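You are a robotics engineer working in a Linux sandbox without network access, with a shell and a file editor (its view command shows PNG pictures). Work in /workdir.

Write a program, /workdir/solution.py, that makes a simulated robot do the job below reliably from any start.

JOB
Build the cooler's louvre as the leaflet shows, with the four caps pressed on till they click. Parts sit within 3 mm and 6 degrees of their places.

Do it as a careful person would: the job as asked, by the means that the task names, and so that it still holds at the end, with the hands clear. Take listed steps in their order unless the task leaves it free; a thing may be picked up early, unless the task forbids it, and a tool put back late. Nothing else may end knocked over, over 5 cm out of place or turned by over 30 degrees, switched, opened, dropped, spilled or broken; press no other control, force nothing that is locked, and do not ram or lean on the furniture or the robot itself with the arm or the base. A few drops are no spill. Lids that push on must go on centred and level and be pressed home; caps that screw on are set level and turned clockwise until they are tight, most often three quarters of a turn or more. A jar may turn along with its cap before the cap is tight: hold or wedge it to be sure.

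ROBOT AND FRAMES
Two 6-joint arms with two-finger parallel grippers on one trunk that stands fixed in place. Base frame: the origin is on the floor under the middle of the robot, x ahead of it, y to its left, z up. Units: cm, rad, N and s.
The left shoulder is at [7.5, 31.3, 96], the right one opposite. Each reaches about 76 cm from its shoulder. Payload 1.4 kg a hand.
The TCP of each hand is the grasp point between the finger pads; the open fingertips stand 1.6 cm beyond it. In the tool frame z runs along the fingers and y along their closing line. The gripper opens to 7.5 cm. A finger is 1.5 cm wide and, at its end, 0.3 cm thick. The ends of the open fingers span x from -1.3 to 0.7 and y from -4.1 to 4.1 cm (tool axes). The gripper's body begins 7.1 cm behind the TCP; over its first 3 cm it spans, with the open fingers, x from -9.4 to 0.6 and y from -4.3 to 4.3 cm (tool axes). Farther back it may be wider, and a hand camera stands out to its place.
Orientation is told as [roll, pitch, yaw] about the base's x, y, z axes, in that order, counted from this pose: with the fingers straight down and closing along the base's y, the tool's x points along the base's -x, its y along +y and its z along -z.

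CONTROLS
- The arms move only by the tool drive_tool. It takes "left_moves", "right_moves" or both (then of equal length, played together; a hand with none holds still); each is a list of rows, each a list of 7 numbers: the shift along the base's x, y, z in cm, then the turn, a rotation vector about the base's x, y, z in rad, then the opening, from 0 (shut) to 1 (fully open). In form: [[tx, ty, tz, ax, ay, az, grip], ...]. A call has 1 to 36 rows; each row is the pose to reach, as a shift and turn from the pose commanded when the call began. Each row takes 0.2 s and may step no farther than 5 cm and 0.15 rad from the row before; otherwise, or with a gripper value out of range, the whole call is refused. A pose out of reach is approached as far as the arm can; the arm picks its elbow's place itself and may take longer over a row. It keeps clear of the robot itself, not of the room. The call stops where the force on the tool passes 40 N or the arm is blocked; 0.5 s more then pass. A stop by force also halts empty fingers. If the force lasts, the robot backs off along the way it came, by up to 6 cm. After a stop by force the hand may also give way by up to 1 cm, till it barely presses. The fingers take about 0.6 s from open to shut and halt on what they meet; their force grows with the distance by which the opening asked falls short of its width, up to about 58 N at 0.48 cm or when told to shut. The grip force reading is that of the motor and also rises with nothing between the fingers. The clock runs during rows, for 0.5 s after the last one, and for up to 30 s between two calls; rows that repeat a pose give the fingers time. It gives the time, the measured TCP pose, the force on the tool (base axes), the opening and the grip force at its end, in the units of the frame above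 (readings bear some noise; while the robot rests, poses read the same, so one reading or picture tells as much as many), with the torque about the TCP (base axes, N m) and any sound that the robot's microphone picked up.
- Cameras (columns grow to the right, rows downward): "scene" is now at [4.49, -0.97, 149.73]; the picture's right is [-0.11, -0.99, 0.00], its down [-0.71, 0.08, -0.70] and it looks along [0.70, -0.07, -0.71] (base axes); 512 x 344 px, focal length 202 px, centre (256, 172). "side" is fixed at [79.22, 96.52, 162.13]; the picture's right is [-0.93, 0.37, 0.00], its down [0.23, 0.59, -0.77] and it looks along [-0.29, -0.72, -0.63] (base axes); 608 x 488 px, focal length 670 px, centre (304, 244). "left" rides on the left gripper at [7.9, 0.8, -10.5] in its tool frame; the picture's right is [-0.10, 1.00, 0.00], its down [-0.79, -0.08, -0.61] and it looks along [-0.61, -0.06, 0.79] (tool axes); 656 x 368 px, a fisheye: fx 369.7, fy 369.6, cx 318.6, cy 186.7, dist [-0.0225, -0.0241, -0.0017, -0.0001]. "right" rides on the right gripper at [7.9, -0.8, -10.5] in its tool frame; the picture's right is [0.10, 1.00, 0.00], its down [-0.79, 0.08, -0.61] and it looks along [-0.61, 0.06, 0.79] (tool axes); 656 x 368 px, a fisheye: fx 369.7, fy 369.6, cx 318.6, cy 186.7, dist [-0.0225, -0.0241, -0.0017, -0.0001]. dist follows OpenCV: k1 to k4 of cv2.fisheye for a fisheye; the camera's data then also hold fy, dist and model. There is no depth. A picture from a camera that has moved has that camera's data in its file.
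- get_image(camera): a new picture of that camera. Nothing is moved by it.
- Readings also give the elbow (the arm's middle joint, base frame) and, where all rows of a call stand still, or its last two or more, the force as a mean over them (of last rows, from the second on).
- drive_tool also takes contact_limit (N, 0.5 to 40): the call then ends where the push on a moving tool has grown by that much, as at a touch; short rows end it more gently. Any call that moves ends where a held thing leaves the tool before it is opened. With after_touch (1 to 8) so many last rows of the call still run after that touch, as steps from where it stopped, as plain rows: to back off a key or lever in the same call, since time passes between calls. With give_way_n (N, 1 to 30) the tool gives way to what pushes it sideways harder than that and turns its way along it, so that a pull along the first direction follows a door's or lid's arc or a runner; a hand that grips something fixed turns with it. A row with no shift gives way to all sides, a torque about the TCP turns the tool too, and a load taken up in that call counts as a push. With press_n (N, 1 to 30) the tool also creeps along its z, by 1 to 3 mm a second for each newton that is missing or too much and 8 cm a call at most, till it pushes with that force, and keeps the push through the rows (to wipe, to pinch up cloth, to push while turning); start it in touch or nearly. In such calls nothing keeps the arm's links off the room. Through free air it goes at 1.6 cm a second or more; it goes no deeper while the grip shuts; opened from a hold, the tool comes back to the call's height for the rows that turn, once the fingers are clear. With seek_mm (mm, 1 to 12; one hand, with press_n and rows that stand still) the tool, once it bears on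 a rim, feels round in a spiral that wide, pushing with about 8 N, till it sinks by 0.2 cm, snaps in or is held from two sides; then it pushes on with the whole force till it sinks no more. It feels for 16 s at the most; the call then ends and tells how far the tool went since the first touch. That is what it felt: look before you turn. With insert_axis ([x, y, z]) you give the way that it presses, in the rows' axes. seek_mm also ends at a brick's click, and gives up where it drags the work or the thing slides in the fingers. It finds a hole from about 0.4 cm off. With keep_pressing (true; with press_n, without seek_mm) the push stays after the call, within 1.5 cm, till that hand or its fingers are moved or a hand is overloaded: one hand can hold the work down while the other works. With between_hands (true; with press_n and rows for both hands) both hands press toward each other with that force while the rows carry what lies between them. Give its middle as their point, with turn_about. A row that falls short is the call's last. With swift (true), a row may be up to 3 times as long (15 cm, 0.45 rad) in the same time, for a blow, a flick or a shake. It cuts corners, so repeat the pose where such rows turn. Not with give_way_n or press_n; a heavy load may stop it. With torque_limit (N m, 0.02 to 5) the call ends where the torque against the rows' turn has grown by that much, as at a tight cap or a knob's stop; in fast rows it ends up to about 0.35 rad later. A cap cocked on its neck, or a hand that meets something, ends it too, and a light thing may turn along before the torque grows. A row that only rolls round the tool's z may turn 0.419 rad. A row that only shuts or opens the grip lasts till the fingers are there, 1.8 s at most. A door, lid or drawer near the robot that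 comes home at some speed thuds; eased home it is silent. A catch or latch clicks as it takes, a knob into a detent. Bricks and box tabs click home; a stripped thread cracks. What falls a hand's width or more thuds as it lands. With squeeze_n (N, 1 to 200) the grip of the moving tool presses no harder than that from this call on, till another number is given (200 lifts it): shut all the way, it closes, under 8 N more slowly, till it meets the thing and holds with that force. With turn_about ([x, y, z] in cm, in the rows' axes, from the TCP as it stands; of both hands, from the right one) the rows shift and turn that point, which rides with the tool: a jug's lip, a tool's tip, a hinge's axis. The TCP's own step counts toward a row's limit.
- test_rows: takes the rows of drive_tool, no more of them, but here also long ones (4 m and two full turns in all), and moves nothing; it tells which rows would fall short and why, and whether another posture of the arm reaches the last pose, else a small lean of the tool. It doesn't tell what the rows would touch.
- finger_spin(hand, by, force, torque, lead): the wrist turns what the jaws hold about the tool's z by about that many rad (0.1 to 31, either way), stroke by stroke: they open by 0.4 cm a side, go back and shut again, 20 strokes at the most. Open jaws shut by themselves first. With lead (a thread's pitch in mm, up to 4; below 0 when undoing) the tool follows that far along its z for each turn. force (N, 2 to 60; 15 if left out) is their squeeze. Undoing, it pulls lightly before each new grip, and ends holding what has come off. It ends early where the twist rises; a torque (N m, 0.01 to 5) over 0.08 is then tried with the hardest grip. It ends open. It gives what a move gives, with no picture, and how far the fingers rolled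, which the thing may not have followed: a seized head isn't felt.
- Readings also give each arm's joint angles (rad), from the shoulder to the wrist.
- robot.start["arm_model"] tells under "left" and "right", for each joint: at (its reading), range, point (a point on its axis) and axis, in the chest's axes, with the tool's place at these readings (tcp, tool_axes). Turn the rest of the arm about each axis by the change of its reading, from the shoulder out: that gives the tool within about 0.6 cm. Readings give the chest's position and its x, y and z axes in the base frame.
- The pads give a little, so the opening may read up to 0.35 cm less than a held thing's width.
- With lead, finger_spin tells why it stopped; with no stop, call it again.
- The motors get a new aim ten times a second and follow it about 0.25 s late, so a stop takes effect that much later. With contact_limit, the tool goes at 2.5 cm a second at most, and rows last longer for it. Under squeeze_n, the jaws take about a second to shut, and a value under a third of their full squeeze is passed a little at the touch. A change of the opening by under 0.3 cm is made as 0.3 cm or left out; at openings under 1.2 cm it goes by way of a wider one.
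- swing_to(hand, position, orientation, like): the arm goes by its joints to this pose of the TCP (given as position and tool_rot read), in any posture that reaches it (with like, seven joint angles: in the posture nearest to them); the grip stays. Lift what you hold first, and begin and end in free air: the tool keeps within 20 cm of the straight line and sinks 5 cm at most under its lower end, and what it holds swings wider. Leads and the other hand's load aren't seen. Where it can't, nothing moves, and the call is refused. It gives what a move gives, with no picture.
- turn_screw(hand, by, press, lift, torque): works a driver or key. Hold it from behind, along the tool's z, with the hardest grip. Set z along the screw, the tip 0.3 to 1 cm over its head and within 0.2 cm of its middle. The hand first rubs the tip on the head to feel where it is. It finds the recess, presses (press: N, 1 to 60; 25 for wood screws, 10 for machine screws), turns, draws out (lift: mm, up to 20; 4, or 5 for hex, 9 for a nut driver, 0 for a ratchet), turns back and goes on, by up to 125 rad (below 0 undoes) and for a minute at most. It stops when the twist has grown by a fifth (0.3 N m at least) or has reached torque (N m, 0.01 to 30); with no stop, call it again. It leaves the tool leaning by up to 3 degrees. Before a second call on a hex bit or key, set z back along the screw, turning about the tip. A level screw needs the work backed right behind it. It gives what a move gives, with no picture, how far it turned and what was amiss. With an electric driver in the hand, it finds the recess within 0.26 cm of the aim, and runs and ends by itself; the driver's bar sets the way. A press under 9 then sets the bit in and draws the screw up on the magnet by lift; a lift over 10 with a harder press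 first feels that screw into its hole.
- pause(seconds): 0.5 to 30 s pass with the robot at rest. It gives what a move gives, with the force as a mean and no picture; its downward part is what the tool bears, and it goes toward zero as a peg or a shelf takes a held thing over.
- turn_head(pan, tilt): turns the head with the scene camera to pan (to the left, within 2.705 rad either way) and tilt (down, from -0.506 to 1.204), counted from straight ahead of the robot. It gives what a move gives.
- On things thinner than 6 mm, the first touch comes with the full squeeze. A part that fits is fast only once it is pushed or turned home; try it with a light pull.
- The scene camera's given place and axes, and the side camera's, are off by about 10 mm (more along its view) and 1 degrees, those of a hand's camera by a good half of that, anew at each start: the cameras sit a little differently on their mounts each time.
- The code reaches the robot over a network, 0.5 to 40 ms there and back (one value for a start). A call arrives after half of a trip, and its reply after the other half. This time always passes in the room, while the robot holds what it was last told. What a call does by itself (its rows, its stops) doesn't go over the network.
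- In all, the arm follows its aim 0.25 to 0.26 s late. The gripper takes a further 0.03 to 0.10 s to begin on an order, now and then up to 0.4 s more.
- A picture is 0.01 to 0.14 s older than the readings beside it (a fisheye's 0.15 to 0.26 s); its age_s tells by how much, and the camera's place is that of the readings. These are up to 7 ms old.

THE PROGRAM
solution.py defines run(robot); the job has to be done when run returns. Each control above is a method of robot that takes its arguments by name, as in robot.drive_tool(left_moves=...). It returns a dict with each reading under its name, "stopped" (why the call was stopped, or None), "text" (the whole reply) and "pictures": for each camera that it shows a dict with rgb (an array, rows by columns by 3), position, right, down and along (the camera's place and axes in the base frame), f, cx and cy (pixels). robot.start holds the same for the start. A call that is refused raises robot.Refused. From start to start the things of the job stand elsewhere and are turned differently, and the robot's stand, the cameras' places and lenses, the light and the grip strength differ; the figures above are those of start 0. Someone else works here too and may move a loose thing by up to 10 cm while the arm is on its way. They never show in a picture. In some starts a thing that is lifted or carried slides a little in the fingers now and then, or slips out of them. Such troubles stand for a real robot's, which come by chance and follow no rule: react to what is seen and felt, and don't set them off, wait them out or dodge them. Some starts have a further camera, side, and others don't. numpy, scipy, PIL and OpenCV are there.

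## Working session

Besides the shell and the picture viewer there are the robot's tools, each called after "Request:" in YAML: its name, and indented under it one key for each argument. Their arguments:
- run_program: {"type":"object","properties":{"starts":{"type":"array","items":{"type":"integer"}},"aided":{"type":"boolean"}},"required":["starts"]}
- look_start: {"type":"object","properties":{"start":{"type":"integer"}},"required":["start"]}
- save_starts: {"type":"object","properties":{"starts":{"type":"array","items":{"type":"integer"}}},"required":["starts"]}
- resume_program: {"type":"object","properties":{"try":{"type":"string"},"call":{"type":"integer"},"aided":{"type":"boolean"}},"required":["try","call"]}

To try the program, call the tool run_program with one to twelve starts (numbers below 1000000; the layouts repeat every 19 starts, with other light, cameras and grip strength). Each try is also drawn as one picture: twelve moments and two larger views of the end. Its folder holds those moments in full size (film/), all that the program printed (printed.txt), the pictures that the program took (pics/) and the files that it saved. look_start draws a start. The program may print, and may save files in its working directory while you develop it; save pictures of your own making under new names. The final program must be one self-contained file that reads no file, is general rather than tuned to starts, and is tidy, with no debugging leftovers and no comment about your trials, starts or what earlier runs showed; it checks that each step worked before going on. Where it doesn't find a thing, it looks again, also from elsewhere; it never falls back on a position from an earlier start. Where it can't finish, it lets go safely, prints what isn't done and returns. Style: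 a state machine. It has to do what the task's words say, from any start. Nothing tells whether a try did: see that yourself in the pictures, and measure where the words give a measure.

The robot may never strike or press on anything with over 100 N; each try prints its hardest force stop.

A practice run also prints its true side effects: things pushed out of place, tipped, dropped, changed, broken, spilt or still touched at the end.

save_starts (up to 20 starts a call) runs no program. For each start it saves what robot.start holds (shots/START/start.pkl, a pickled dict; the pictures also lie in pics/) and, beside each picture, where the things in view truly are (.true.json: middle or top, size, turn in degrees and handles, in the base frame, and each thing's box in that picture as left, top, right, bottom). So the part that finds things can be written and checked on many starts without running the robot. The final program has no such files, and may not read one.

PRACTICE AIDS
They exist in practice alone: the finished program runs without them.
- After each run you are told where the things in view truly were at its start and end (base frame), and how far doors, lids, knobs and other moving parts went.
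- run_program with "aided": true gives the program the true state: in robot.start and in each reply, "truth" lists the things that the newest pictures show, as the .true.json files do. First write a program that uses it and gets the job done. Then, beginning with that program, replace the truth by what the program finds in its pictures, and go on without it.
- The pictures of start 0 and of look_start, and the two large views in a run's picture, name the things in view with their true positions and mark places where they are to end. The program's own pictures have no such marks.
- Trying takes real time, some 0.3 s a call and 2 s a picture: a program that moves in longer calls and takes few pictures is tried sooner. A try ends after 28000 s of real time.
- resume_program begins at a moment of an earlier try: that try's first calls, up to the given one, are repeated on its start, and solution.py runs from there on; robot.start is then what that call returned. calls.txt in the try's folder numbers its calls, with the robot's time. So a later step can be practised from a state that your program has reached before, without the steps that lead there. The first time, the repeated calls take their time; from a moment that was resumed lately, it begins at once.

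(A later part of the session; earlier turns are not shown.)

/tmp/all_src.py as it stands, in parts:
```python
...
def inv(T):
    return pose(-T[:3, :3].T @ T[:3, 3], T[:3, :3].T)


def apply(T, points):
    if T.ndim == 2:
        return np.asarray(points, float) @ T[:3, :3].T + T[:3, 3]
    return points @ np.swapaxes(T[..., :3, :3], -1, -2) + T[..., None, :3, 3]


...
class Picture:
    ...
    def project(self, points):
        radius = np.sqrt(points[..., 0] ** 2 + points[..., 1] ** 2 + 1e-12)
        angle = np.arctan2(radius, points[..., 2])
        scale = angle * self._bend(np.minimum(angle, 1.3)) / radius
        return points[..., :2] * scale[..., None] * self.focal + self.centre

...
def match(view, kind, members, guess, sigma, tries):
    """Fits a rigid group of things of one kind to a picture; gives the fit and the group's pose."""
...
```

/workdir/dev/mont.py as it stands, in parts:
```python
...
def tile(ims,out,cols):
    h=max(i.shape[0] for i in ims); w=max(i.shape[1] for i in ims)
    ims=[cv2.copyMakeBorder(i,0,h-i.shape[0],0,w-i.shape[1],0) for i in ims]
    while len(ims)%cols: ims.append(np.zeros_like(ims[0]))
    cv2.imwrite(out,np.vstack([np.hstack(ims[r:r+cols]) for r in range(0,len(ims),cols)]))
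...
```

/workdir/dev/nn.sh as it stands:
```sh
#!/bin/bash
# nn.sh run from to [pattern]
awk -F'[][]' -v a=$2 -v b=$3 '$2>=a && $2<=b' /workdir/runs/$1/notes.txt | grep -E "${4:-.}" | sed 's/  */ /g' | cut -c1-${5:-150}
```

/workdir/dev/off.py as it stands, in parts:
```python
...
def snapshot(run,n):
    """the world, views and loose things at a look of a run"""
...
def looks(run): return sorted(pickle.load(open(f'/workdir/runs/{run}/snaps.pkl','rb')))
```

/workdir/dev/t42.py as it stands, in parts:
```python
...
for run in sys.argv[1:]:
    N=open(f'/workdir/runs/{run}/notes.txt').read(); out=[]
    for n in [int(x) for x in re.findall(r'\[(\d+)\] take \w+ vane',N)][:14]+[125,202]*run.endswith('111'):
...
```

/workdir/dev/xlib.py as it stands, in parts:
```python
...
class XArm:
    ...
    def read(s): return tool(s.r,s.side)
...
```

```bash
cd /workdir/dev; ./nn.sh 037_start192 530 545 . 170; ./nn.sh 037_start192 545 720 "MOVE|shut|IN|HELD|STOP|CLICK|found|LEFT|eased|try" 170 | head -50; echo; ./nn.sh 037_start194 560 572 . 170;  ./nn.sh 037_start194 572 640 "MOVE|shut|IN|HELD|STOP|CLICK|found|LEFT|eased" 170
```

```text
[532] look r:F0.62/262 L0.64/1400 t0.96/176 l:F0.79/540 L0.80/1499 t0.92/685 c1.00 x [-0.04 -0.01 -0.08 -0.05 -0.02 0.02 0.08 0.02 0.04]
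[532] LEFT keeper strip [ 0.08 0.02 0.04 -0. -0. -0. ]
[532] STATE choose
[532] MOVE cap left 1.37 lean 0 tilt 45.00 [43.97 12.18] [66.54 5.07] True
[532] STATE take
[534] look l:F0.69/422 L0.76/827 t0.79/99 c1.00 x [-0.16 -0.09 0.09 -0.14 0.1 -0. ]
[534] take left cap [-0.38 0.35 -2.59 0.01 0.01 0.01]
[535] home 1 [0.06 0.03 0.02]
[536] look l:F0.68/362 L0.84/738 t0.74/99 c1.00 x [-0.04 0.01 -0.03 0.05 0.01 -0.03]
[536] take left cap [-0.01 0.02 -0.1 -0. 0. -0. ]
[537] down [ 0.04 0.05 0.02 0. -0. -0. ] [ 0.7 -0.2 0.2]
[538] shut 1.51 27.30 [ 0.08 0.08 0.1 0. -0. -0. ]
[539] STATE carry
[541] STOP left stopped in row 3 (left hand): the held thing left the tool; the commanded pose is now the measured one None
[541] TROUBLE the cap slipped out of the fingers
[541] STATE back_off
[543] STATE choose
[543] STATE search
[561] try cap [ 57.6 -23.2 74.91] 1.00 [ 54.55 -22.71 74.72] 0.86 81 0.86
[561] try cap [ 67.2 -24. 74.91] 1.00 [ 65.18 -21.21 74.93] 0.58 191 0.58
[561] try cap [42.4 11.2 74.91] 1.00 [42.43 10.89 74.95] 0.76 259 0.98
[561] try cap [ 58. -22.4 74.91] 1.00 [ 54.6 -22.68 74.67] 0.85 77 0.85
[561] try cap [ 66. -23.2 74.91] 1.00 [ 65.13 -21.11 74.97] 0.65 171 0.65
[561] try cap [ 61.6 -22.8 74.91] 1.00 [ 63.57 -21.25 75.05] 0.62 259 0.63
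[561] try cap [ 58. -78. 74.91] 1.00 [ 57.9 -77.46 74.84] 0.47 218 0.63
[561] try cap [ 53.6 -76.4 74.91] 1.00 [ 52.19 -76.81 74.97] 0.47 231 0.74
[561] try cap [ 52.4 -77.6 74.91] 1.00 [ 52.17 -76.94 74.93] 0.46 231 0.73
[561] try cap [68.8 8.8 74.91] 1.00 [67.19 6.55 74.78] 0.67 183 0.67
[561] try cap [57.6 9.6 74.91] 1.00 [58.8 7.27 74.91] 0.72 197 0.73
[561] found [8, 2, 1, 4] [ 42.53 -12.07]q0.96/247 c0.98 [ 54.19 -22.76]q0.87/180 c1.00 [ 51.64 -32.43]q0.91/169 c0.80 [42.43 10.89]q0.76/259 c0.75
[561] MOVE cap left 1.36 lean 0 tilt 40.00 [ 42.53 -12.07] [66.54 5.07] True
[567] shut 1.48 26.80 [ 0.06 -0.07 0.13 0. -0. -0. ]
[582] IN [ 0.07 0.03 0.99 0. -0. 0. ] [-0.5 0.1 1.4]
[588] eased [65.55 5.38 82.49] [0.05 0.07 1.3 ] None
[592] LEFT cap [ 0.01 -0.01 0.07 -0. 0.01 0. ]
[592] MOVE cap left 0.58 lean 0 tilt 20.00 [42.43 10.89] [51.58 6.04] True
[606] shut 1.54 28.80 [ 0.14 -0.07 0.09 0.01 -0.01 -0. ]
[638] IN [ 0.03 0.16 0.78 -0. -0.01 -0. ] [-0.3 0.8 1.9]
[642] STOP left stopped in row 4 (left hand): the force on the tool passed its limit at 59 N (the readings are from after the stop); the commanded pose is now the measure
[647] eased [49.19 7.02 81.21] [-0.48 0.02 -0.63] None
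[656] eased [47.56 7.93 79.43] [ 0.25 -0.14 -0.58] None
[656] NO CLICK
[688] try cap [74.4 0. 74.91] 1.00 [73.09 1.27 74.74] 0.35 166 0.36
[688] try cap [ 57.2 -23.2 74.91] 1.00 [ 54.5 -22.76 74.72] 0.85 63 0.85
[688] try cap [ 59.2 -23.2 74.91] 1.00 [ 57.16 -20.58 74.76] 0.65 141 0.65
[688] try cap [ 67.2 -24. 74.91] 1.00 [ 65.05 -21.07 75.08] 0.68 169 0.69
[688] try cap [ 63.2 -23.6 74.91] 1.00 [ 64.9 -21.16 75.15] 0.69 223 0.69
[688] try cap [72.8 1.6 74.91] 1.00 [70.79 1.78 74.55] 0.60 36 0.60
[688] try cap [ 58. -22.4 74.91] 1.00 [ 57.04 -20.57 74.83] 0.64 140 0.65
[688] try cap [ 66. -23.2 74.91] 1.00 [ 65.31 -21.23 75. ] 0.67 200 0.67
[688] try cap [ 61.6 -22.8 74.91] 1.00 [ 63.17 -21.3 75.23] 0.58 261 0.60
[688] try cap [48.4 10.8 74.91] 1.00 [48.38 10.78 74.92] 0.70 268 0.95
[688] try cap [73.2 2.8 74.91] 1.00 [70.78 2.37 74.74] 0.46 52 0.46
[688] try cap [ 42. -24.8 74.91] 1.00 [ 41.82 -24.81 74.93] 0.24 168 0.38
[688] try cap [ 52.8 -35.6 74.91] 1.00 [ 51.72 -32.33 74.82] 0.91 126 0.91
[688] try cap [ 38.4 -61.2 74.91] 1.00 [ 38.46 -61.87 74.94] 0.35 176 0.48
[688] try cap [ 58.4 -78. 74.91] 1.00 [ 57.8 -77.42 74.82] 0.42 218 0.62
[688] try cap [ 53.6 -76.4 74.91] 1.00 [ 52.44 -76.88 74.81] 0.41 230 0.69
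[688] try cap [74.4 12.8 74.91] 1.00 [77.54 11.45 75.41] 0.36 247 0.36
[688] try cap [ 52.4 -77.6 74.91] 1.00 [ 52.42 -77.01 74.76] 0.41 230 0.69
[688] try cap [68.8 8.8 74.91] 1.00 [67.7 6.53 75.01] 0.73 195 0.73
[688] try cap [72.4 11.2 74.91] 1.00 [73.76 9.43 75.15] 0.32 251 0.32
[688] found [8, 2, 1, 4] [66.54 5.07]q0.96/247 c0.98 [ 54.19 -22.76]q0.87/180 c1.00 [ 51.64 -32.43]q0.91/169 c0.80 [48.38 10.78]q0.70/268 c0.82
[688] MOVE cap left 0.58 lean 0 tilt 20.00 [48.38 10.78] [51.58 6.04] True
[698] shut 1.58 28.70 [ 0.07 -0.04 0.11 0.01 -0. -0. ]
[714] IN [ 0.77 -0.11 0.74 -0.01 -0.02 -0. ] [ 1.2 -0.7 0.4]

[562] look l:F0.82/472 L0.63/2026 t0.90/99 r:F0.89/75 L0.90/650 t0.90/89 c0.88 x [ 0.05 -0.08 -0.01 0. -0.04 -0.01 -0.02 -0. 0.08]
[562] LEFT cap [-0.03 0. 0.08 0. 0.01 -0. ]
[562] STATE choose
[562] MOVE cap right 1.06 lean 0 tilt 35.00 [ 58.85 -32.86] [ 58.38 -10.99] True
[562] STATE take
[564] look r:F0.00/0 L0.00/0 t0.90/98 c0.96 x [ 0.01 0.18 -0.1 0.12 -0.33 -0.01]
[564] take right cap [ 0.07 -0.42 -2.79 -0. 0.02 -0. ]
[565] home 1 [0.02 0.06 0.11]
[566] look r:F0.00/0 L0.00/0 t0.82/99 c1.00 x [-0.01 -0. -0.02 -0. 0.01 -0. ]
[566] take right cap [-0.02 0.08 -0.14 -0.01 0.01 -0. ]
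[567] down [-0.05 -0. 0.09 0.01 0. 0. ] [-1.2 0. -0.2]
[568] shut 1.49 30.00 [-0.16 0.02 0.13 0.01 0. -0. ]
[569] STATE carry
[570] STOP right stopped in row 5 (right hand): the held thing left the tool; the commanded pose is now the measured one None
[570] TROUBLE the cap slipped out of the fingers
[570] STATE back_off
[572] STATE choose
[572] STATE search
[590] found [8, 2, 1, 4] [46.38 15.01]q0.89/234 c0.98 [61.27 13.23]q0.86/231 c0.95 [ 52.22 -14.86]q0.85/226 c0.98 [ 65.42 -24.91]q0.73/246 c0.93
[590] MOVE cap right 1.23 lean 0 tilt 40.00 [ 65.42 -24.91] [ 58.38 -10.99] True
[602] shut 1.39 29.80 [-0.07 0.01 -0.14 0. 0. -0. ]
[618] HELD UP [ 0.21 0.09 1.27 -0. -0.01 0. ] [0.5 0.7 1.9]
[630] HELD UP [ 0.13 0.1 1.29 0. -0.02 -0. ] [-2.1 -1.2 2.5]
```

```bash
cd /workdir/dev; ./nn.sh 037_start191 495 600 "MOVE|shut|IN|HELD|STOP|CLICK|found|LEFT|eased|FALLEN|TROUBLE|DROP|line|lower" 150
```

```text
[498] line keeper strip [-0.09 -0.05 -0.05 -0. -0. -0. ] [ 0. -0.6 0.1]
[508] line keeper strip [-0.09 -0.06 -0.17 -0. -0.01 0. ] [ 1. 1.2 -0.3]
[511] line keeper strip [-0.16 -0.08 -0.37 0.01 0.01 -0.01] [-1.5 -1. -1.4]
[520] line keeper strip [0.34 0.05 0.07 0. 0. 0.01] [0.4 0.4 0.1]
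[521] lower 0.42 [ 0.2 -0.3 0.66 -0.02 0. 0. ] [2.1 0.4 1.1]
[522] lower 0.00 [ 0.2 -0.38 0.59 -0.02 -0. 0. ] [-0.1 -0.2 0.5]
[524] HELD UP [ 0.43 -0.44 1.85 -0.03 0.01 0.01] [-0.1 -0.2 0.5]
[532] line keeper strip [-0.04 -0.02 0.05 -0.01 0. -0. ] [-0.2 0. 0.5]
[536] line keeper strip [-0.12 -0.03 0.16 -0.02 0.01 -0.01] [-4.1 -3.8 0. ]
[544] TROUBLE the keeper strip slipped out of the fingers
[564] found [8, 2, 1, 4] [ 72.56 -28.15]q0.93/247 c0.96 [ 71.97 -11.47]q0.93/247 c0.92 [ 39.5 -19.81]q0.88/170 c0.82 [66.59 -2.87]q0.80/123 c0.85
[564] MOVE keeper strip right 5.66 lean -35 tilt 24.18 [ 66.67 -45.67] [60.57 12.87] True
[567] TROUBLE the keeper strip does not show under the hand
[569] MOVE keeper strip right 6.31 lean -35 tilt 24.18 [ 66.67 -45.67] [60.57 12.87] True
[575] TROUBLE the keeper strip is not where it was
[599] FALLEN keeper strip [ 60.1 -23.77 75.82] [-0.01 0.17 -0.99] 0.66
[599] found [8, 2, 1, 4] [ 72.56 -28.15]q0.93/247 c0.96 [ 71.97 -11.47]q0.93/247 c0.92 [ 39.5 -19.81]q0.88/170 c0.82 [66.59 -2.87]q0.80/123 c0.85
[599] MOVE keeper strip right 7.21 lean 0 tilt -0.00 [ 60.1 -23.77] [39.41 -2. ] False
```

```bash
cd /workdir/dev; cat mont.py; ls ../runs/037_start194/ | grep -E "look0(59|60|61)" | tr '\n' ' '; ls ../runs/037_start192/ | grep -E "look0(59|60|69|70)"| tr '\n' ' '; ls ../runs/037_start194/pics | head -3; ./nn.sh 037_start191 440 500 "MOVE|shut|IN|HELD|STOP|CLICK|found|LEFT|eased|FALLEN|TROUBLE|DROP|line|lower|home" 150;  ./nn.sh 037_start191 532 545 . 190
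```

```text
import sys,cv2,numpy as np
def mont(files,out,cols=2,scale=1.0,rot=True,gamma=0.7):
    ims=[]
    for f in files:
        im=cv2.imread(f)
        im=(255*(im/255.)**gamma).astype(np.uint8)
        if rot and im.shape[0]==368: im=im[::-1,::-1].copy()
        im=cv2.resize(im,None,fx=scale,fy=scale,interpolation=cv2.INTER_CUBIC if scale>1 else cv2.INTER_AREA)
        cv2.putText(im,f.split('/')[-1][:-4],(5,15),0,0.5,(0,255,255),1)
        ims.append(im)
    tile(ims,out,cols)
def tile(ims,out,cols):
    h=max(i.shape[0] for i in ims); w=max(i.shape[1] for i in ims)
    ims=[cv2.copyMakeBorder(i,0,h-i.shape[0],0,w-i.shape[1],0) for i in ims]
    while len(ims)%cols: ims.append(np.zeros_like(ims[0]))
    cv2.imwrite(out,np.vstack([np.hstack(ims[r:r+cols]) for r in range(0,len(ims),cols)]))
if __name__=='__main__':
    mont(sys.argv[3:],'/tmp/m.png',int(sys.argv[1]),float(sys.argv[2]))
look0592.jpg look0593.jpg look0596.jpg look0598.jpg look0600.jpg look0607.jpg look0609.jpg look0612.jpg look0615.jpg look0618.jpg look0592.jpg look0594.jpg look0595.jpg look0598.jpg look0601.jpg look0603.jpg look0604.jpg look0690.jpg look0691.jpg look0694.jpg look0696.jpg look0703.jpg look0705.jpg look0708.jpg 000_left.json
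000_left.png
000_right.json
[440] lower 0.00 [-0.06 -0.15 -0.09 -0. -0. 0. ] [-1.1 0.4 0.2]
[442] IN [-0.08 -0.17 -0.09 -0.02 -0. 0. ] [-1.1 0.4 0.2]
[446] LEFT link bar [-0.05 -0.16 -0.1 -0.01 -0. 0. ]
[446] MOVE keeper strip right 6.48 lean -35 tilt 24.18 [ 64.19 -21.84] [60.57 12.87] True
[450] home 2 [0. 0.04 0.08]
[453] shut 1.62 27.10 [-0.3 -0.02 -0.04 0.01 0.01 -0. ]
[461] home 2 [0.04 0.02 0.11]
[463] line keeper strip [-0.05 0.18 -0.13 -0.01 -0.01 -0. ] [ 2.4 2.7 -0.7]
[465] home 2 [0.01 0.02 0.04]
[467] line keeper strip [-0. 0.02 0.06 -0.01 -0. 0. ] [-0.7 0.7 0. ]
[468] lower 0.41 [ 0.07 -0.02 0.56 -0.01 -0. 0. ] [-2. -1.8 0.4]
[469] lower 0.00 [ 0.08 -0.1 0.45 -0.01 -0. 0. ] [-0.5 -1. 2.7]
[471] HELD UP [ 0.03 -0.05 1.66 -0.01 -0.01 0.01] [-0.5 -1. 2.7]
[472] home 1 [0.02 0.02 0.15]
[474] line keeper strip [-0.18 0.01 -0.16 -0. -0. -0. ] [ 1.2 1.3 -0.1]
[476] home 2 [0.03 0.01 0.04]
[478] line keeper strip [-0.12 0.02 -0.15 0. 0.01 -0. ] [ 0.3 -1.2 -0.1]
[484] home 6 [0.04 0.02 0.06]
[486] line keeper strip [-0.03 0.05 0.1 -0. -0.01 0. ] [0.6 0. 0.2]
[487] home 1 [0.01 0.01 0.02]
[489] line keeper strip [-0.07 0.05 0.02 -0. -0.01 0. ] [ 0.8 -0.5 -0.7]
[490] lower 0.37 [ 0.04 -0.11 0.76 -0.01 -0. 0. ] [ 2.1 1.8 -0.5]
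[492] HELD UP [ 0.03 -0.07 1.87 -0. -0. 0. ] [ 2.1 1.8 -0.5]
[496] home 4 [0.02 0. 0.09]
[498] line keeper strip [-0.09 -0.05 -0.05 -0. -0. -0. ] [ 0. -0.6 0.1]
[532] look r:F0.76/227 L0.47/1177 t0.53/360 l:F0.78/700 L0.77/1300 t0.51/344 c0.85 x [ 0.09 -0.01 -0. -0.02 0.01 0. 0.01 -0.01 -0.03]
[532] line keeper strip [-0.04 -0.02 0.05 -0.01 0. -0. ] [-0.2 0. 0.5]
[534] home 2 [0.04 0.04 0.08]
[536] look r:F0.78/252 L0.47/1195 t0.54/364 l:F0.78/700 L0.75/1300 t0.47/350 c0.83 x [-0. -0.14 -0.2 -0.01 0.02 0.03 0.02 0.01 0. ]
[536] line keeper strip [-0.12 -0.03 0.16 -0.02 0.01 -0.01] [-4.1 -3.8 0. ]
[544] home 8 [0.23 0.09 0.11]
[544] TROUBLE the keeper strip slipped out of the fingers
[544] STATE back_off
```

```bash
cd /workdir/dev; cat > /tmp/c.py <<'EOF'
import cv2,numpy as np,glob
from mont import tile
R='/workdir/runs/'
ims=[]
for f in ['037_start194/look0566.jpg','037_start194/look0596.jpg','037_start194/look0600.jpg','037_start192/look0536.jpg','037_start192/look0598.jpg','037_start192/look0696.jpg']:
    im=cv2.imread(R+f); im=im[150:560,420:920].copy(); cv2.putText(im,f,(5,15),0,0.5,(0,255,255),1); ims.append(im)
tile(ims,'/tmp/m.png',3)
EOF
python3 - < /tmp/c.py
```

```text
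(no output)
```

View /tmp/m.png

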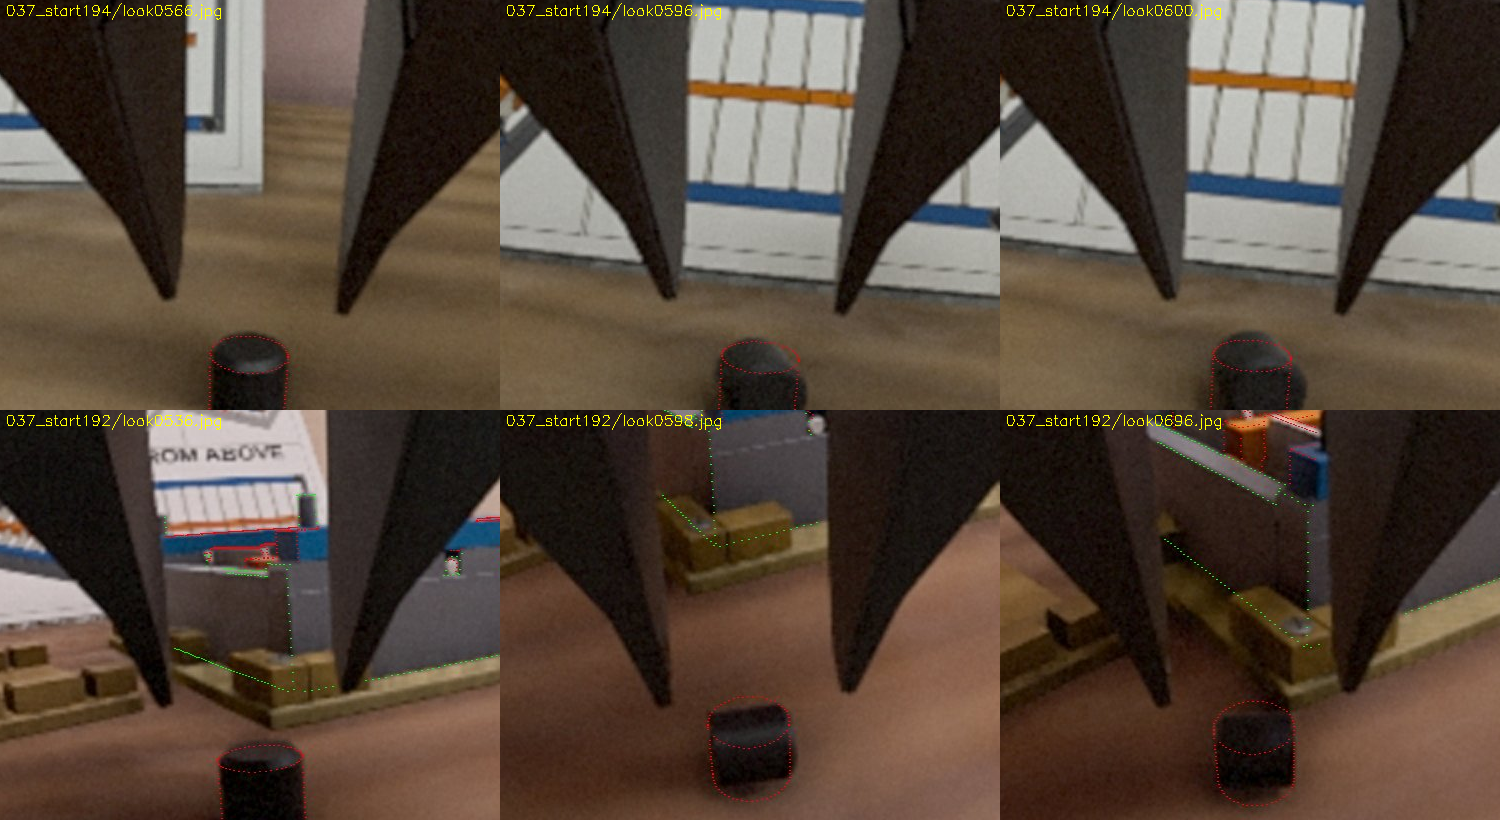

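```bash
cd /workdir/dev; cat off.py | head -70; cat ../src/b_shape.py ../src/c_view.py ../src/d_fit.py
```

```text
"""offline stand-ins"""
from core import *
class FakeRobot:
    def __init__(s,start): s.start=start
def survey_world(s):
    st=pickle.load(open(f'/workdir/shots/{s}/start.pkl','rb')); W=World(FakeRobot(st)); H=dict(zip(('left','right'),W.hands)); views=[]
    for d in load(survey(s)):
        h=H[d['side']]; h.take(d['read']); views.append(View(h,d['pic']))
    for h in W.hands: h.take(st)
    return W,views
def show(obs,s=1.5,**k):
    ims=[]
    for v in obs.views:
        ims.append(draw(v.picture,[x.pixels(x.outline(obs.fit.sights,1500)[0]) for x in obs.fit.sights if x.used and x.picture is v.picture],s=s,**k))
    return ims
def run_world(run,upto=None):
    L=calls(run); W=World(FakeRobot(L[0][2])); H=dict(zip(('left','right'),W.hands)); views=[]
    for name,kw,r in L[1:upto]:
        if name=='drive_tool':
            for side,h in H.items():
                if side+'_moves' in kw: h.take(r)
        if name=='get_image': views.append(View(H[kw['camera']],r['pictures'][kw['camera']]))
    for h in W.hands: h.take(L[0][2])
    return W,views
def ready(s):
    import os
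    f=f'/tmp/r{s}.pkl'
    if os.path.exists(f): return pickle.load(open(f,'rb'))
    if s>18: W,V=run_world(f'../runs/009_start{s}'); V=V[:4]+V[8:12]
    else: W,V=survey_world(s)
    for h in W.hands: h.calibrate([h.first_view]+[v for v in V if v.hand is h][:2])
    for h in W.hands:
        vs=[v for v in V if v.hand is h]
        for v in vs: v.tool=h.pose_at(v.joints)
        find_frame(W,vs)
    anchor(W,V); anchor(W,V)
    tr=truth(s%19); t=tr['louvre frame'][0]; G=level([*t['centre'][:2],t['foot_top_z'][0]],t['yaw']*DEG)
    if G[:3,0]@W.frame.T[:3,0]<0: G=G@HALF_TURN
    G=G@inv(W.frame.T)
    for v in V: v.picture._responses={}; v.picture._likeness={}
    for h in W.hands: h.first_view=None; h.robot=None; h.reply=None
    W.frame.kind=None; pickle.dump((W,V,G,tr),open(f,'wb'))
    return W,V,G,tr
def get(s):
    W,V,G,tr=ready(s); W.frame.kind=FRAME; return W,V,G,tr
_CALLS={}
def snapshot(run,n):
    """the world, views and loose things at a look of a run"""
    run=f'/workdir/runs/{run}'
    if run not in _CALLS: _CALLS[run]=calls(run),pickle.load(open(run+'/snaps.pkl','rb'))
    L,S=_CALLS[run]; s=S[n]; W=World(FakeRobot(L[0][2])); H=dict(zip(('left','right'),W.hands)); W.hands[0].model.x=s['model'].copy()
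    for h,d in zip(W.hands,s['hands']): h.__dict__.update(d)
    K={k.name:k for k in (FRAME,VANE,LINK_BAR,STRIP,CAP,STAND,REST)}; T=[]
    for name,P,side,grip,known,seated in s['things']:
        t=Thing(K[name],P,Place(K[name],P,True) if seated else None); t.hand=H.get(side); t.grip=grip; T.append(t)
        if t.hand: t.hand.load=t
        if known: W.things.append(t)
    W.frame=W.all(FRAME)[0]
    V=[View(H[side],L[n-len(s['views'])+1+k][2]['pictures'][side]) for k,side in enumerate(s['views'])]
    return W,V,{T[i]:sg for i,sg in s['loose']}
def looks(run): return sorted(pickle.load(open(f'/workdir/runs/{run}/snaps.pkl','rb')))
# ---------------------------------------------------------------- solid models

def box(low, high):
    return grid(*zip(low, high))


def prism(outline, axis, low, high):
    return np.array([np.insert(np.array(p, float), axis, c) for p in outline for c in (low, high)])


class Shape:
    """A union of convex blocks (corner lists) and rods (end, end, radius), with its edges."""

    def __init__(self, blocks, rods=(), rings=(), pitch=0.2):
        self.rods = [(np.array(a, float), np.array(b, float), r) for a, b, r in rods]
        self.pitch = pitch
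        angles = np.arange(10) * np.pi / 5
        round_blocks = [np.vstack([self.circle(end, b - a, r, angles)[0] for end in (a, b)])
                        for a, b, r in self.rods]
        self.blocks = [np.unique(np.array(b, float), axis=0) for b in blocks] + round_blocks
        planes = [np.unique(ConvexHull(b).equations.round(5), axis=0) for b in self.blocks]
        self.planes = np.vstack(planes).astype(np.float32)
        self.firsts = np.cumsum([0] + [len(p) for p in planes[:-1]])
        self.corners = np.vstack(self.blocks)
        solid = self.blocks[:len(blocks)] or self.blocks
        self.core = np.vstack([0.6 * b + 0.4 * b.mean(0) for b in solid])
        points, tangents = [np.zeros((0, 3))], [np.zeros((0, 3))]
        for corners, faces in zip(self.blocks[:len(blocks)], planes):
            on = np.abs(corners @ faces[:, :3].T + faces[:, 3]) < 1e-3
            for i, j in zip(*np.nonzero(np.triu(on.astype(int) @ on.T >= 2, 1))):
                line, way = self._line(corners[i], corners[j])
                n1, n2 = faces[on[i] & on[j], :3][:2]
                if n1 @ n2 < 0.95:
                    keep = self._is_crease(line, way[0], n1, n2)
                    points.append(line[keep])
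                    tangents.append(way[keep])
        for centre, axis, r in list(rings) + [(e, b - a, r) for a, b, r in self.rods for e in (a, b)]:
            count = max(10, int(2 * np.pi * r / pitch))
            line, way = self.circle(centre, axis, r, np.arange(count) * 2 * np.pi / count)
            points.append(line)
            tangents.append(way)
        self.points, self.tangents = np.vstack(points), np.vstack(tangents)

    @staticmethod
    def circle(centre, axis, radius, angles):
        axis = unit(np.array(axis, float))
        u = unit(np.cross(axis, np.eye(3)[np.argmin(np.abs(axis))]))
        out = np.outer(np.cos(angles), u) + np.outer(np.sin(angles), np.cross(axis, u))
        return centre + radius * out, np.cross(axis, out)

    def _line(self, a, b):
        count = max(1, int(np.linalg.norm(b - a) / self.pitch))
        part = (np.arange(count) + 0.5) / count
        return a + np.outer(part, b - a), np.tile(unit(b - a), (count, 1))

    def _is_crease(self, line, way, n1, n2):
        """False where a neighbouring block buries the edge or continues its face."""
        out = np.linalg.solve(np.array([n1, n2, way]), [[1, 1, -1], [1, -1, 1], [0, 0, 0]]).T
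        filled = sum((self.depth(line + 0.02 * o) < 0).astype(int) for o in out)
        return filled % 2 == 0

    def depth(self, points):
        """About the distance of points from the solid, negative inside."""
        return np.maximum.reduceat(points @ self.planes[:, :3].T + self.planes[:, 3], self.firsts, 1).min(1)

    def edges(self, eye):
        """Points and directions along all creases and the rods' outlines as seen from eye."""
        points, tangents = [self.points], [self.tangents]
        for a, b, r in self.rods:
            side = r * unit(np.cross(b - a, eye - a))
            for s in (side, -side):
                line, way = self._line(a + s, b + s)
                points.append(line)
                tangents.append(way)
        return np.vstack(points), np.vstack(tangents)

    def hides(self, eye, points, margin=-0.015):
        """Whether the solid, grown by margin, lies between eye and each point."""
        normals = self.planes[:, :3]
        room = (margin - self.planes[:, 3] - normals @ eye).astype(np.float32)
        rate = (points - eye).astype(np.float32) @ normals.T
        rate[np.abs(rate) < 1e-7] = 1e-7
        t = room / rate
        enter = np.maximum.reduceat(np.where(rate < 0, t, 0), self.firsts, 1)
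        leave = np.minimum.reduceat(np.where(rate > 0, t, 1), self.firsts, 1)
        return (np.maximum(enter, 0) < np.minimum(leave, 1)).any(1)


class Wire:
    """Straight edges alone: (end, end, number of points)."""

    def __init__(self, lines):
        self.points = np.vstack([np.linspace(a, b, n) for a, b, n in lines])
        self.tangents = np.vstack([np.tile(unit(np.subtract(b, a)), (n, 1)) for a, b, n in lines])

    def edges(self, eye):
        return self.points, self.tangents

    def hides(self, eye, points, margin):
        return np.zeros(len(points), bool)


# ---------------------------------------------------------------- pictures

GAMMA = 1.6                             # a blurred edge is steepest at its true place in brightness to this power


def ramp(value, zero, one):
    return np.clip((value - zero) / (one - zero), 0, 1)


class Picture:
    """One fisheye picture of a hand camera; points are in the camera's axes."""

    def __init__(self, data):
        self.rgb = np.asarray(data["rgb"])
        self.focal = np.float32([data["f"], data["fy"]])
        self.centre = np.float32([data["cx"], data["cy"]])
        self.dist = [float(k) for k in data["dist"]]
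        self.size = np.array(self.rgb.shape[1::-1])
        self.tone = np.log(cv2.GaussianBlur(np.float32(self.rgb), (0, 0), 0.7) + 25)
        self.light = cv2.GaussianBlur(np.float32(self.rgb) ** GAMMA, (0, 0), 0.7)
        self._responses, self._likeness = {}, {}

    def _bend(self, angle):
        k, t = self.dist, angle * angle
        return 1 + t * (k[0] + t * (k[1] + t * (k[2] + t * k[3])))

    def project(self, points):
        radius = np.sqrt(points[..., 0] ** 2 + points[..., 1] ** 2 + 1e-12)
        angle = np.arctan2(radius, points[..., 2])
        scale = angle * self._bend(np.minimum(angle, 1.3)) / radius
        return points[..., :2] * scale[..., None] * self.focal + self.centre

    def rays(self, pixels):
        flat = (np.asarray(pixels, float) - self.centre) / self.focal
        bent = np.maximum(np.linalg.norm(flat, axis=-1), 1e-9)
        angle = bent
        for _ in range(6):
            angle = bent / self._bend(angle)
        return np.concatenate([flat * (np.sin(angle) / bent)[..., None], np.cos(angle)[..., None]], -1)

    def inside(self, pixels, border=3):
        within = (pixels > border) & (pixels < np.float32(self.size - 1 - border))
        return within[..., 0] & within[..., 1]

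    @staticmethod
    def sample(image, pixels):
        shape = pixels.shape[:-1]
        flat = pixels.reshape(len(pixels), -1, 2).astype(np.float32)
        values = cv2.remap(image, flat[..., 0], flat[..., 1], cv2.INTER_LINEAR, borderMode=cv2.BORDER_REPLICATE)
        return values.reshape(shape + image.shape[2:])

    def response(self, blur=0):
        """For eight directions, how much each pixel looks like an edge across that direction."""
        if blur not in self._responses:
            if blur:
                layers = [cv2.GaussianBlur(cv2.dilate(np.float32(m), np.ones((3, 3))), (0, 0), blur) for m in self.response()]
            else:
                gx, gy = (cv2.Sobel(self.tone, cv2.CV_32F, *order, scale=0.125) for order in ((1, 0), (0, 1)))
                xx, xy, yy = ((a * b).mean(2) for a, b in ((gx, gx), (gx, gy), (gy, gy)))
                floor = 0.012 ** 2 + 3 * np.median(xx + yy)
                across = (np.cos(a) ** 2 * xx + np.sin(2 * a) * xy + np.sin(a) ** 2 * yy
                          for a in np.arange(8) * np.pi / 8)
                layers = [np.maximum(3 * part - 2 * (xx + yy), 0) / (xx + yy + floor) for part in across]
            self._responses[blur] = np.array(layers, np.float16)
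        return self._responses[blur]

    def likeness(self, colour):
        """From 0 to 1, how well each pixel has that colour, judged against the table's wood."""
        if not self._likeness:
            red, green, blue = np.moveaxis(self.tone, -1, 0)
            warm = red - blue
            near = np.s_[:self.size[1] * 2 // 3]
            wood = warm[near] > min(0.25, np.percentile(warm[near], 70))
            wood_warm, wood_red, wood_green = (np.median(m[near][wood]) for m in (warm, red, green))
            plain = ramp(warm, 0.7 * wood_warm, 0.35 * wood_warm) * ramp(warm, -0.45, -0.3)
            blueness = ramp(warm, -0.2, -0.45)
            self._likeness = {
                "blue": blueness,
                "orange": ramp(warm - wood_warm, 0.15, 0.45) * ramp(red - wood_red, -0.25, 0.05),
                "white": plain * ramp(green - wood_green, 0.0, 0.35),
                "cream": ramp(warm, 1.1 * wood_warm, 0.6 * wood_warm) * ramp(green - wood_green, 0.0, 0.3),
                "grey": plain * ramp(green - wood_green, 0.65, 0.4),
                "black": plain * ramp(red - wood_red, -0.25, -0.55) * (1 - cv2.dilate(blueness, np.ones((5, 5)))),
                "wood": ramp(warm, 0.4 * wood_warm, 0.7 * wood_warm)}
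        return self._likeness[colour].astype(np.float32)

    def find_edges(self, pixels, normals, reach):
        """Along each normal, the offset in pixels of the likeliest edge, and a weight from 0 to 1."""
        steps = span(reach + 1.0, 0.5)
        lines = pixels[:, None] + steps[:, None] * normals[:, None]
        along = (normals[:, ::-1] * [1, -1])[:, None]
        profile = sum(self.sample(self.light, lines + k * along) for k in (-1.2, 0, 1.2)) / 3
        mean = profile.mean(1, keepdims=True) + 1
        profile = profile / (GAMMA * mean * (1 + 25 / mean ** (1 / GAMMA)))
        slope = np.sqrt(((profile[:, 2:] - profile[:, :-2]) ** 2).mean(2))
        before, middle, after = slope[:, :-2], slope[:, 1:-1], slope[:, 2:]
        steps = steps[2:-2]
        strength = middle ** 2 / (middle ** 2 + 0.025 ** 2) * ((middle >= before) & (middle >= after))
        best = np.argmax(strength * np.sqrt(middle) * np.exp(-1.5 * (steps / reach) ** 2), 1)
        pick = np.arange(len(best)), best
        curve = np.minimum(before[pick] - 2 * middle[pick] + after[pick], -1e-9)
        fine = np.clip(0.25 * (before[pick] - after[pick]) / curve, -0.25, 0.25)
        return steps[best] + fine, strength[pick]


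# ---------------------------------------------------------------- fitting models to pictures

def direction(normals):
    """Which of eight directions in the picture each normal has."""
    return np.round(np.arctan2(normals[:, 1], normals[:, 0]) * 8 / np.pi).astype(int) % 8


class Sight:
    """A shape at a pose in a picture's camera axes; one that is not used only hides the others."""

    def __init__(self, picture, shape, T, used=True, margin=-0.015, colour=None, weight=1.0):
        self.picture, self.shape, self.T = picture, shape, T
        self.used, self.margin, self.colour, self.weight = used, margin, colour, weight

    def hides(self, points, margin=None):
        back = inv(self.T)
        return self.shape.hides(back[:3, 3], apply(back, points), self.margin if margin is None else margin)

    def in_view(self, points, sights):
        """Which of the points (shape's axes) lie in the picture, with no other shape before them."""
        seen = apply(self.T, points)
        free = (seen[:, 2] > 1) & self.picture.inside(self.picture.project(seen))
        for other in sights:
            if other.picture is self.picture and other is not self and free.any():
                free[free] = ~other.hides(seen[free])
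        return free

    def outline(self, sights, most=700):
        """The visible edge points (shape's axes) and their normals in the picture."""
        picture, most = self.picture, int(most * self.weight)
        points, tangents = self.shape.edges(inv(self.T)[:3, 3])
        seen = apply(self.T, points)
        pixels = picture.project(seen)
        way = picture.project(apply(self.T, points + 0.05 * tangents)) - pixels
        size = 0.05 * picture.focal[0] / np.linalg.norm(seen, axis=1)
        index = np.nonzero((seen[:, 2] > 1) & picture.inside(pixels) & (np.linalg.norm(way, axis=1) > 0.15 * size))[0]
        index = index[::max(1, len(index) // (4 * most))]
        if len(index):
            index = index[~self.hides(seen[index], -0.015)]
        index = index[self.in_view(points[index], sights)]
        normals = unit(way[index, ::-1] * [1, -1])
        if len(index) > 1:
            i, j = cKDTree(pixels[index]).query_pairs(3.0, output_type="ndarray").T
            apart = np.abs(((pixels[index[i]] - pixels[index[j]]) * normals[i]).sum(1))
            twin = (np.abs((normals[i] * normals[j]).sum(1)) > 0.85) & (apart > 0.8) & (apart < 2.0)
            single = ~np.isin(np.arange(len(index)), np.r_[i[twin], j[twin]])
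            if single.mean() > 0.3:
                index, normals = index[single], normals[single]
        keep = np.unique(np.linspace(0, len(index) - 1, min(most, len(index))).astype(int))
        return points[index[keep]], normals[keep]

    def pixels(self, points):
        return self.picture.project(apply(self.T, points))

    def ends_score(self, sights, axis, shifts):
        """How well a long shape's ends lie on the picture, for each shift along its axis."""
        points, normals = self.outline(sights)
        along = points @ axis
        way = unit(self.pixels(points + 0.05 * axis) - self.pixels(points))
        ends = (np.abs((way * normals).sum(1)) > 0.4) & (np.abs(along) > 0.7 * (self.shape.corners @ axis).max())
        if not ends.any():
            return np.zeros(len(shifts))
        moved, outward = points[ends] + shifts[:, None, None] * axis, 0.25 * np.sign(along[ends, None]) * axis
        u, v = np.moveaxis(np.clip(self.pixels(moved) + 0.5, 0, self.picture.size - 1).astype(int), -1, 0)
        inner, outer = (self.picture.sample(self.picture.likeness(self.colour), self.pixels(moved - s * outward)) for s in SIDES)
        return (self.picture.response(0.8)[direction(normals[ends]), v, u] + 0.7 * (inner - outer)).sum(1)


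def search(scene, start, offsets, blur, most=120):
    """How well scene(start + offset) lies on its pictures, for each offset; shifts are taken as linear."""
    sights = scene(start)
    moved = [scene(start + 1e-3 * e) if offsets[:, k].any() else sights for k, e in enumerate(np.eye(len(start)))]
    batches = np.array_split(offsets.astype(np.float32), len(offsets) // 1000 + 1)

    def mean_on(n, points, layers, which, unseen):
        """For each offset, the mean of a layer for each point at the pixel where that point shows."""
        picture, seen, means = sights[n].picture, apply(sights[n].T, points), []
        rates = np.array([(apply(m[n].T, points) - seen) / 1e-3 for m in moved], np.float32)
        for batch in batches:
            pixels = picture.project(seen.astype(np.float32) + np.tensordot(batch, rates, 1))
            u, v = np.moveaxis(np.clip(pixels + 0.5, 0, np.float32(picture.size - 1)).astype(np.int32), -1, 0)
            means.append(np.where(picture.inside(pixels, 1), layers[which, v, u], np.float32(unseen)).mean(1, np.float32))
        return np.concatenate(means)

    total, count = np.zeros(len(offsets)), 0
    for n, sight in enumerate(sights):
        points, normals = sight.outline(sights, most) if sight.used else ((), ())
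        if len(points) < 4:
            continue
        score = mean_on(n, points, sight.picture.response(blur), direction(normals), 0.2)
        core = sight.shape.core[sight.in_view(sight.shape.core, sights)][:most] if sight.colour else ()
        if len(core):
            score += 0.4 * mean_on(n, core, sight.picture.likeness(sight.colour)[None], 0, 0.5)
        total += len(points) * score
        count += len(points)
    return total / max(count, 1)


def home_in(scene, start, sigma, tries=4000):
    """The numbers, within a few sigma of start, at which the scene lies best on its pictures."""
    random = np.random.default_rng(0)
    x = start
    for scale, blur, count in ((1.2, 3.0, tries), (0.4, 1.5, tries // 3), (0.15, 0.8, tries // 5)):
        offsets = random.standard_normal((count, len(x))) * sigma * scale
        offsets[0] = 0
        strain = (((x + offsets - start) / np.maximum(sigma, 1e-6)) ** 2).sum(1)
        x = x + offsets[np.argmax(search(scene, x, offsets, blur) - 0.002 * strain)]
    return x


class Fit:
    """Adjusts the numbers x of scene(x) till its shapes lie on the edges of their pictures.

    Beforehand x is zero, give or take sigma. Afterwards `match` tells for each sight the share
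    of its edge points that lie on an edge, and `count` how many there are."""

    def __init__(self, scene, sigma, start=None, reaches=(4, 3, 2, 2, 1.5)):
        sigma = np.asarray(sigma, float)
        x = np.zeros(len(sigma)) if start is None else np.array(start, float)
        outlines = None
        for stage, reach in enumerate(reaches):
            sights = scene(x)
            if stage % 2 == 0:
                outlines = {n: s.outline(sights) for n, s in enumerate(sights) if s.used}
            moved = [scene(x + 1e-4 * e) for e in np.eye(len(x))]
            self.match, self.count = np.zeros(len(sights)), np.zeros(len(sights), int)
            rows, misses, weights = [np.zeros((0, len(x)))], [[]], [[]]
            for n, (points, normals) in outlines.items():
                if len(points) < 4:
                    continue
                pixels = sights[n].pixels(points)
                miss, weight = sights[n].picture.find_edges(pixels, normals, max(reach, 2.0))
                rates = [((m[n].pixels(points) - pixels) * normals).sum(1) / 1e-4 for m in moved]
                self.match[n], self.count[n] = np.mean(weight * (np.abs(miss) < 1.0)), len(points)
                rows.append(np.array(rates).T)
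                misses.append(miss)
                alike = np.abs(normals @ normals.T) > 0.92
                weights.append(weight * sights[n].weight ** 2 / (1 + alike.sum(1) / 20))
            rows, misses, weights = np.vstack(rows), np.hstack(misses), np.hstack(weights)
            step = np.zeros(len(x))
            for _ in range(5):
                trust = weights / (1 + ((misses - rows @ step) / (0.35 * reach)) ** 2) ** 2 / 0.4 ** 2
                self.information = rows.T @ (trust[:, None] * rows) + np.diag(sigma ** -2.0)
                step = np.linalg.solve(self.information, rows.T @ (trust * misses) - x / sigma ** 2)
            x = x + step
        self.x, self.sights = x, scene(x)
        self.covariance = np.linalg.inv(self.information)
        shares = self.count * [sight.weight for sight in self.sights]
        self.quality = self.match @ shares / max(shares.sum(), 1)
```

```bash
cd /workdir/dev; cat core.py | head -30; cat > t70.py <<'EOF'
from off import *
from mont import tile
ims=[]
def crop(v,P,r=1.35,size=150):
    c=apply(inv(v.camera)@P,np.array([0,0,.75])); u=v.picture.project(c); k=r*370/np.linalg.norm(c)
    M=np.array([[2*k/size,0,u[0]-k],[0,2*k/size,u[1]-k]]); im=cv2.warpAffine(v.picture.rgb[...,::-1].copy(),M,(size,size),flags=cv2.INTER_CUBIC|cv2.WARP_INVERSE_MAP)
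    return (255*np.clip(im/110.,0,1)**.8).astype(np.uint8)[::-1,::-1].copy()
if __name__=='__main__':
  for run,a in (('037_start192',592),('037_start194',590)):
    N=open(f'/workdir/runs/{run}/notes.txt').read().split('\n')
    import re
    shut=[int(re.match(r'\[(\d+)',l)[1]) for l in N if '] shut' in l]
    ls=looks(run)
    for s in shut:
        if s<a: continue
        n=max(k for k in ls if k<s)
        W,V,loose=snapshot(run,n)
        for t in loose:
            im=crop(V[0],t.T); cv2.putText(im,f'{run[-3:]}:{n}',(2,12),0,0.4,(0,255,255),1); ims.append(im)
  tile(ims,'/tmp/m.png',9)
EOF
python3 t70.py
```

```text
import glob,sys
_src=''.join(open(f).read() for f in sorted(glob.glob('/workdir/src/[a-z]_*.py')))
open('/tmp/all_src.py','w').write(_src)
exec(compile(_src,'/tmp/all_src.py','exec'))
from data import *
from mont import tile
np.set_printoptions(precision=3,suppress=True,linewidth=200)
def campose(p): 
    R=np.array([p['right'],p['down'],p['along']]).T
    u,s,vt=np.linalg.svd(R)
    return pose(p['position'],u@vt)
def toolpose(r,side): return pose(r[side+'_position'],Rotation.from_euler('xyz',r[side+'_tool_rot']).as_matrix()@DOWN)
def draw(pic,sets,s=2,gamma=0.6,box=None):
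    im=cv2.resize((255*(pic.rgb[...,::-1]/255)**gamma).astype(np.uint8),None,fx=s,fy=s,interpolation=cv2.INTER_CUBIC)
    cols=[(0,255,0),(0,0,255),(0,255,255),(255,0,255),(255,255,0),(255,128,0)]
    for k,uv in enumerate(sets):
        for u in uv:
            x,y=np.round((u+0.5)*s-0.5).astype(int)
            if 0<=x<im.shape[1] and 0<=y<im.shape[0]: im[y:y+(s>2)+1,x:x+(s>2)+1]=cols[k%6]
    im=im[::-1,::-1].copy()
    if box: im=im[int(box[1]*s):int(box[3]*s),int(box[0]*s):int(box[2]*s)]
    return im
def note(*a): pass
def note_look(s): pass
```

View /tmp/m.png

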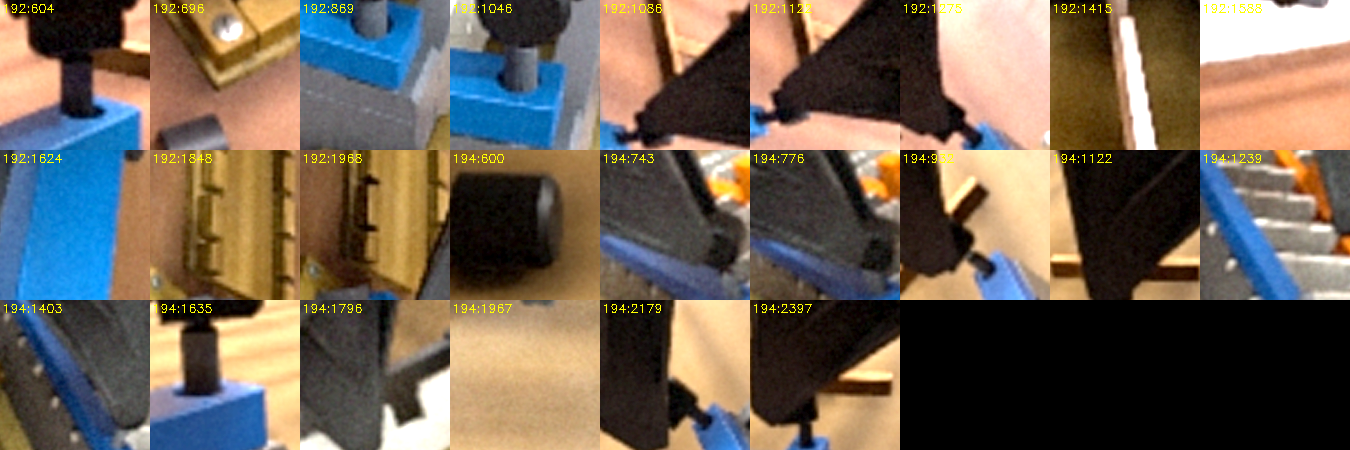

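```bash
cd /workdir/dev; cat data.py | head -40; ls ../runs/037_start194/pics/*.png | wc -l; ls ../runs/037_start194/pics | tail -3;  ls ../runs/037_start194/pics | grep -E "^10[0-9][0-9]?_" | head -8
```

```text
import pickle,glob,json,cv2,numpy as np
def load(run):
    L=[e for e in pickle.load(open(f'{run}/log.pkl','rb')) if e[0]=='pic']
    F=[f for f in sorted(glob.glob(f'{run}/pics/*.png')) if not f.split('/')[-1].startswith('000')]
    out=[]
    for e,f in zip(L,F):
        p=dict(e[5]['pictures'][e[1]]); p['rgb']=cv2.imread(f)[...,::-1].copy()
        out.append(dict(side=e[1],pic=p,read=e[6],truth=e[5].get('truth'),file=f,cmd=(e[2],e[3],e[4])))
    return out
def survey(s): return glob.glob(f'/workdir/runs/00[56]_start{s}')[0]
def truth(s):
    th={}
    for f in sorted(glob.glob(f'/workdir/shots/{s}/pics/*.true.json')):
        for t in json.load(open(f))['things']: th[(t['name'],tuple(t['centre']))]=t
    for e in pickle.load(open(f'{survey(s)}/log.pkl','rb')):
        for t in e[5].get('truth') or []: th[(t['name'],tuple(t['centre']))]=t
    names={}
    for (n,c),t in th.items(): names.setdefault(n,[]).append(t)
    return names
def calls(run):
    """[(name, args, reply)], pictures filled in"""
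    L=pickle.load(open(f'{run}/log.pkl','rb'))
    F=[f for f in sorted(glob.glob(f'{run}/pics/*.png')) if not f.split('/')[-1].startswith('000')]
    k=0
    for name,kw,r in L:
        for c,p in r.get('pictures',{}).items():
            f=f'{run}/pics/000_{c}.png' if name=='start' else F[k]
            k+=name!='start'
            p['rgb']=cv2.imread(f)[...,::-1].copy(); p['file']=f
    return L
1020
995_right.png
996_right.json
996_right.png
1002_right.json
1002_right.png
1003_left.json
1003_left.png
1006_right.json
1006_right.png
1007_left.json
1007_left.png
```

```bash
cd /workdir/dev; python3 - <<'EOF'
s=open('data.py').read()
s=s.replace("""    F=[f for f in sorted(glob.glob(f'{run}/pics/*.png')) if not f.split('/')[-1].startswith('000')]
    k=0""","""    F=[f for f in sorted(glob.glob(f'{run}/pics/*.png'),key=lambda f:int(f.split('/')[-1].split('_')[0])) if not f.split('/')[-1].startswith('000')]
    k=0""")
open('data.py','w').write(s)
EOF
python3 t70.py
```

```text
(no output)
```

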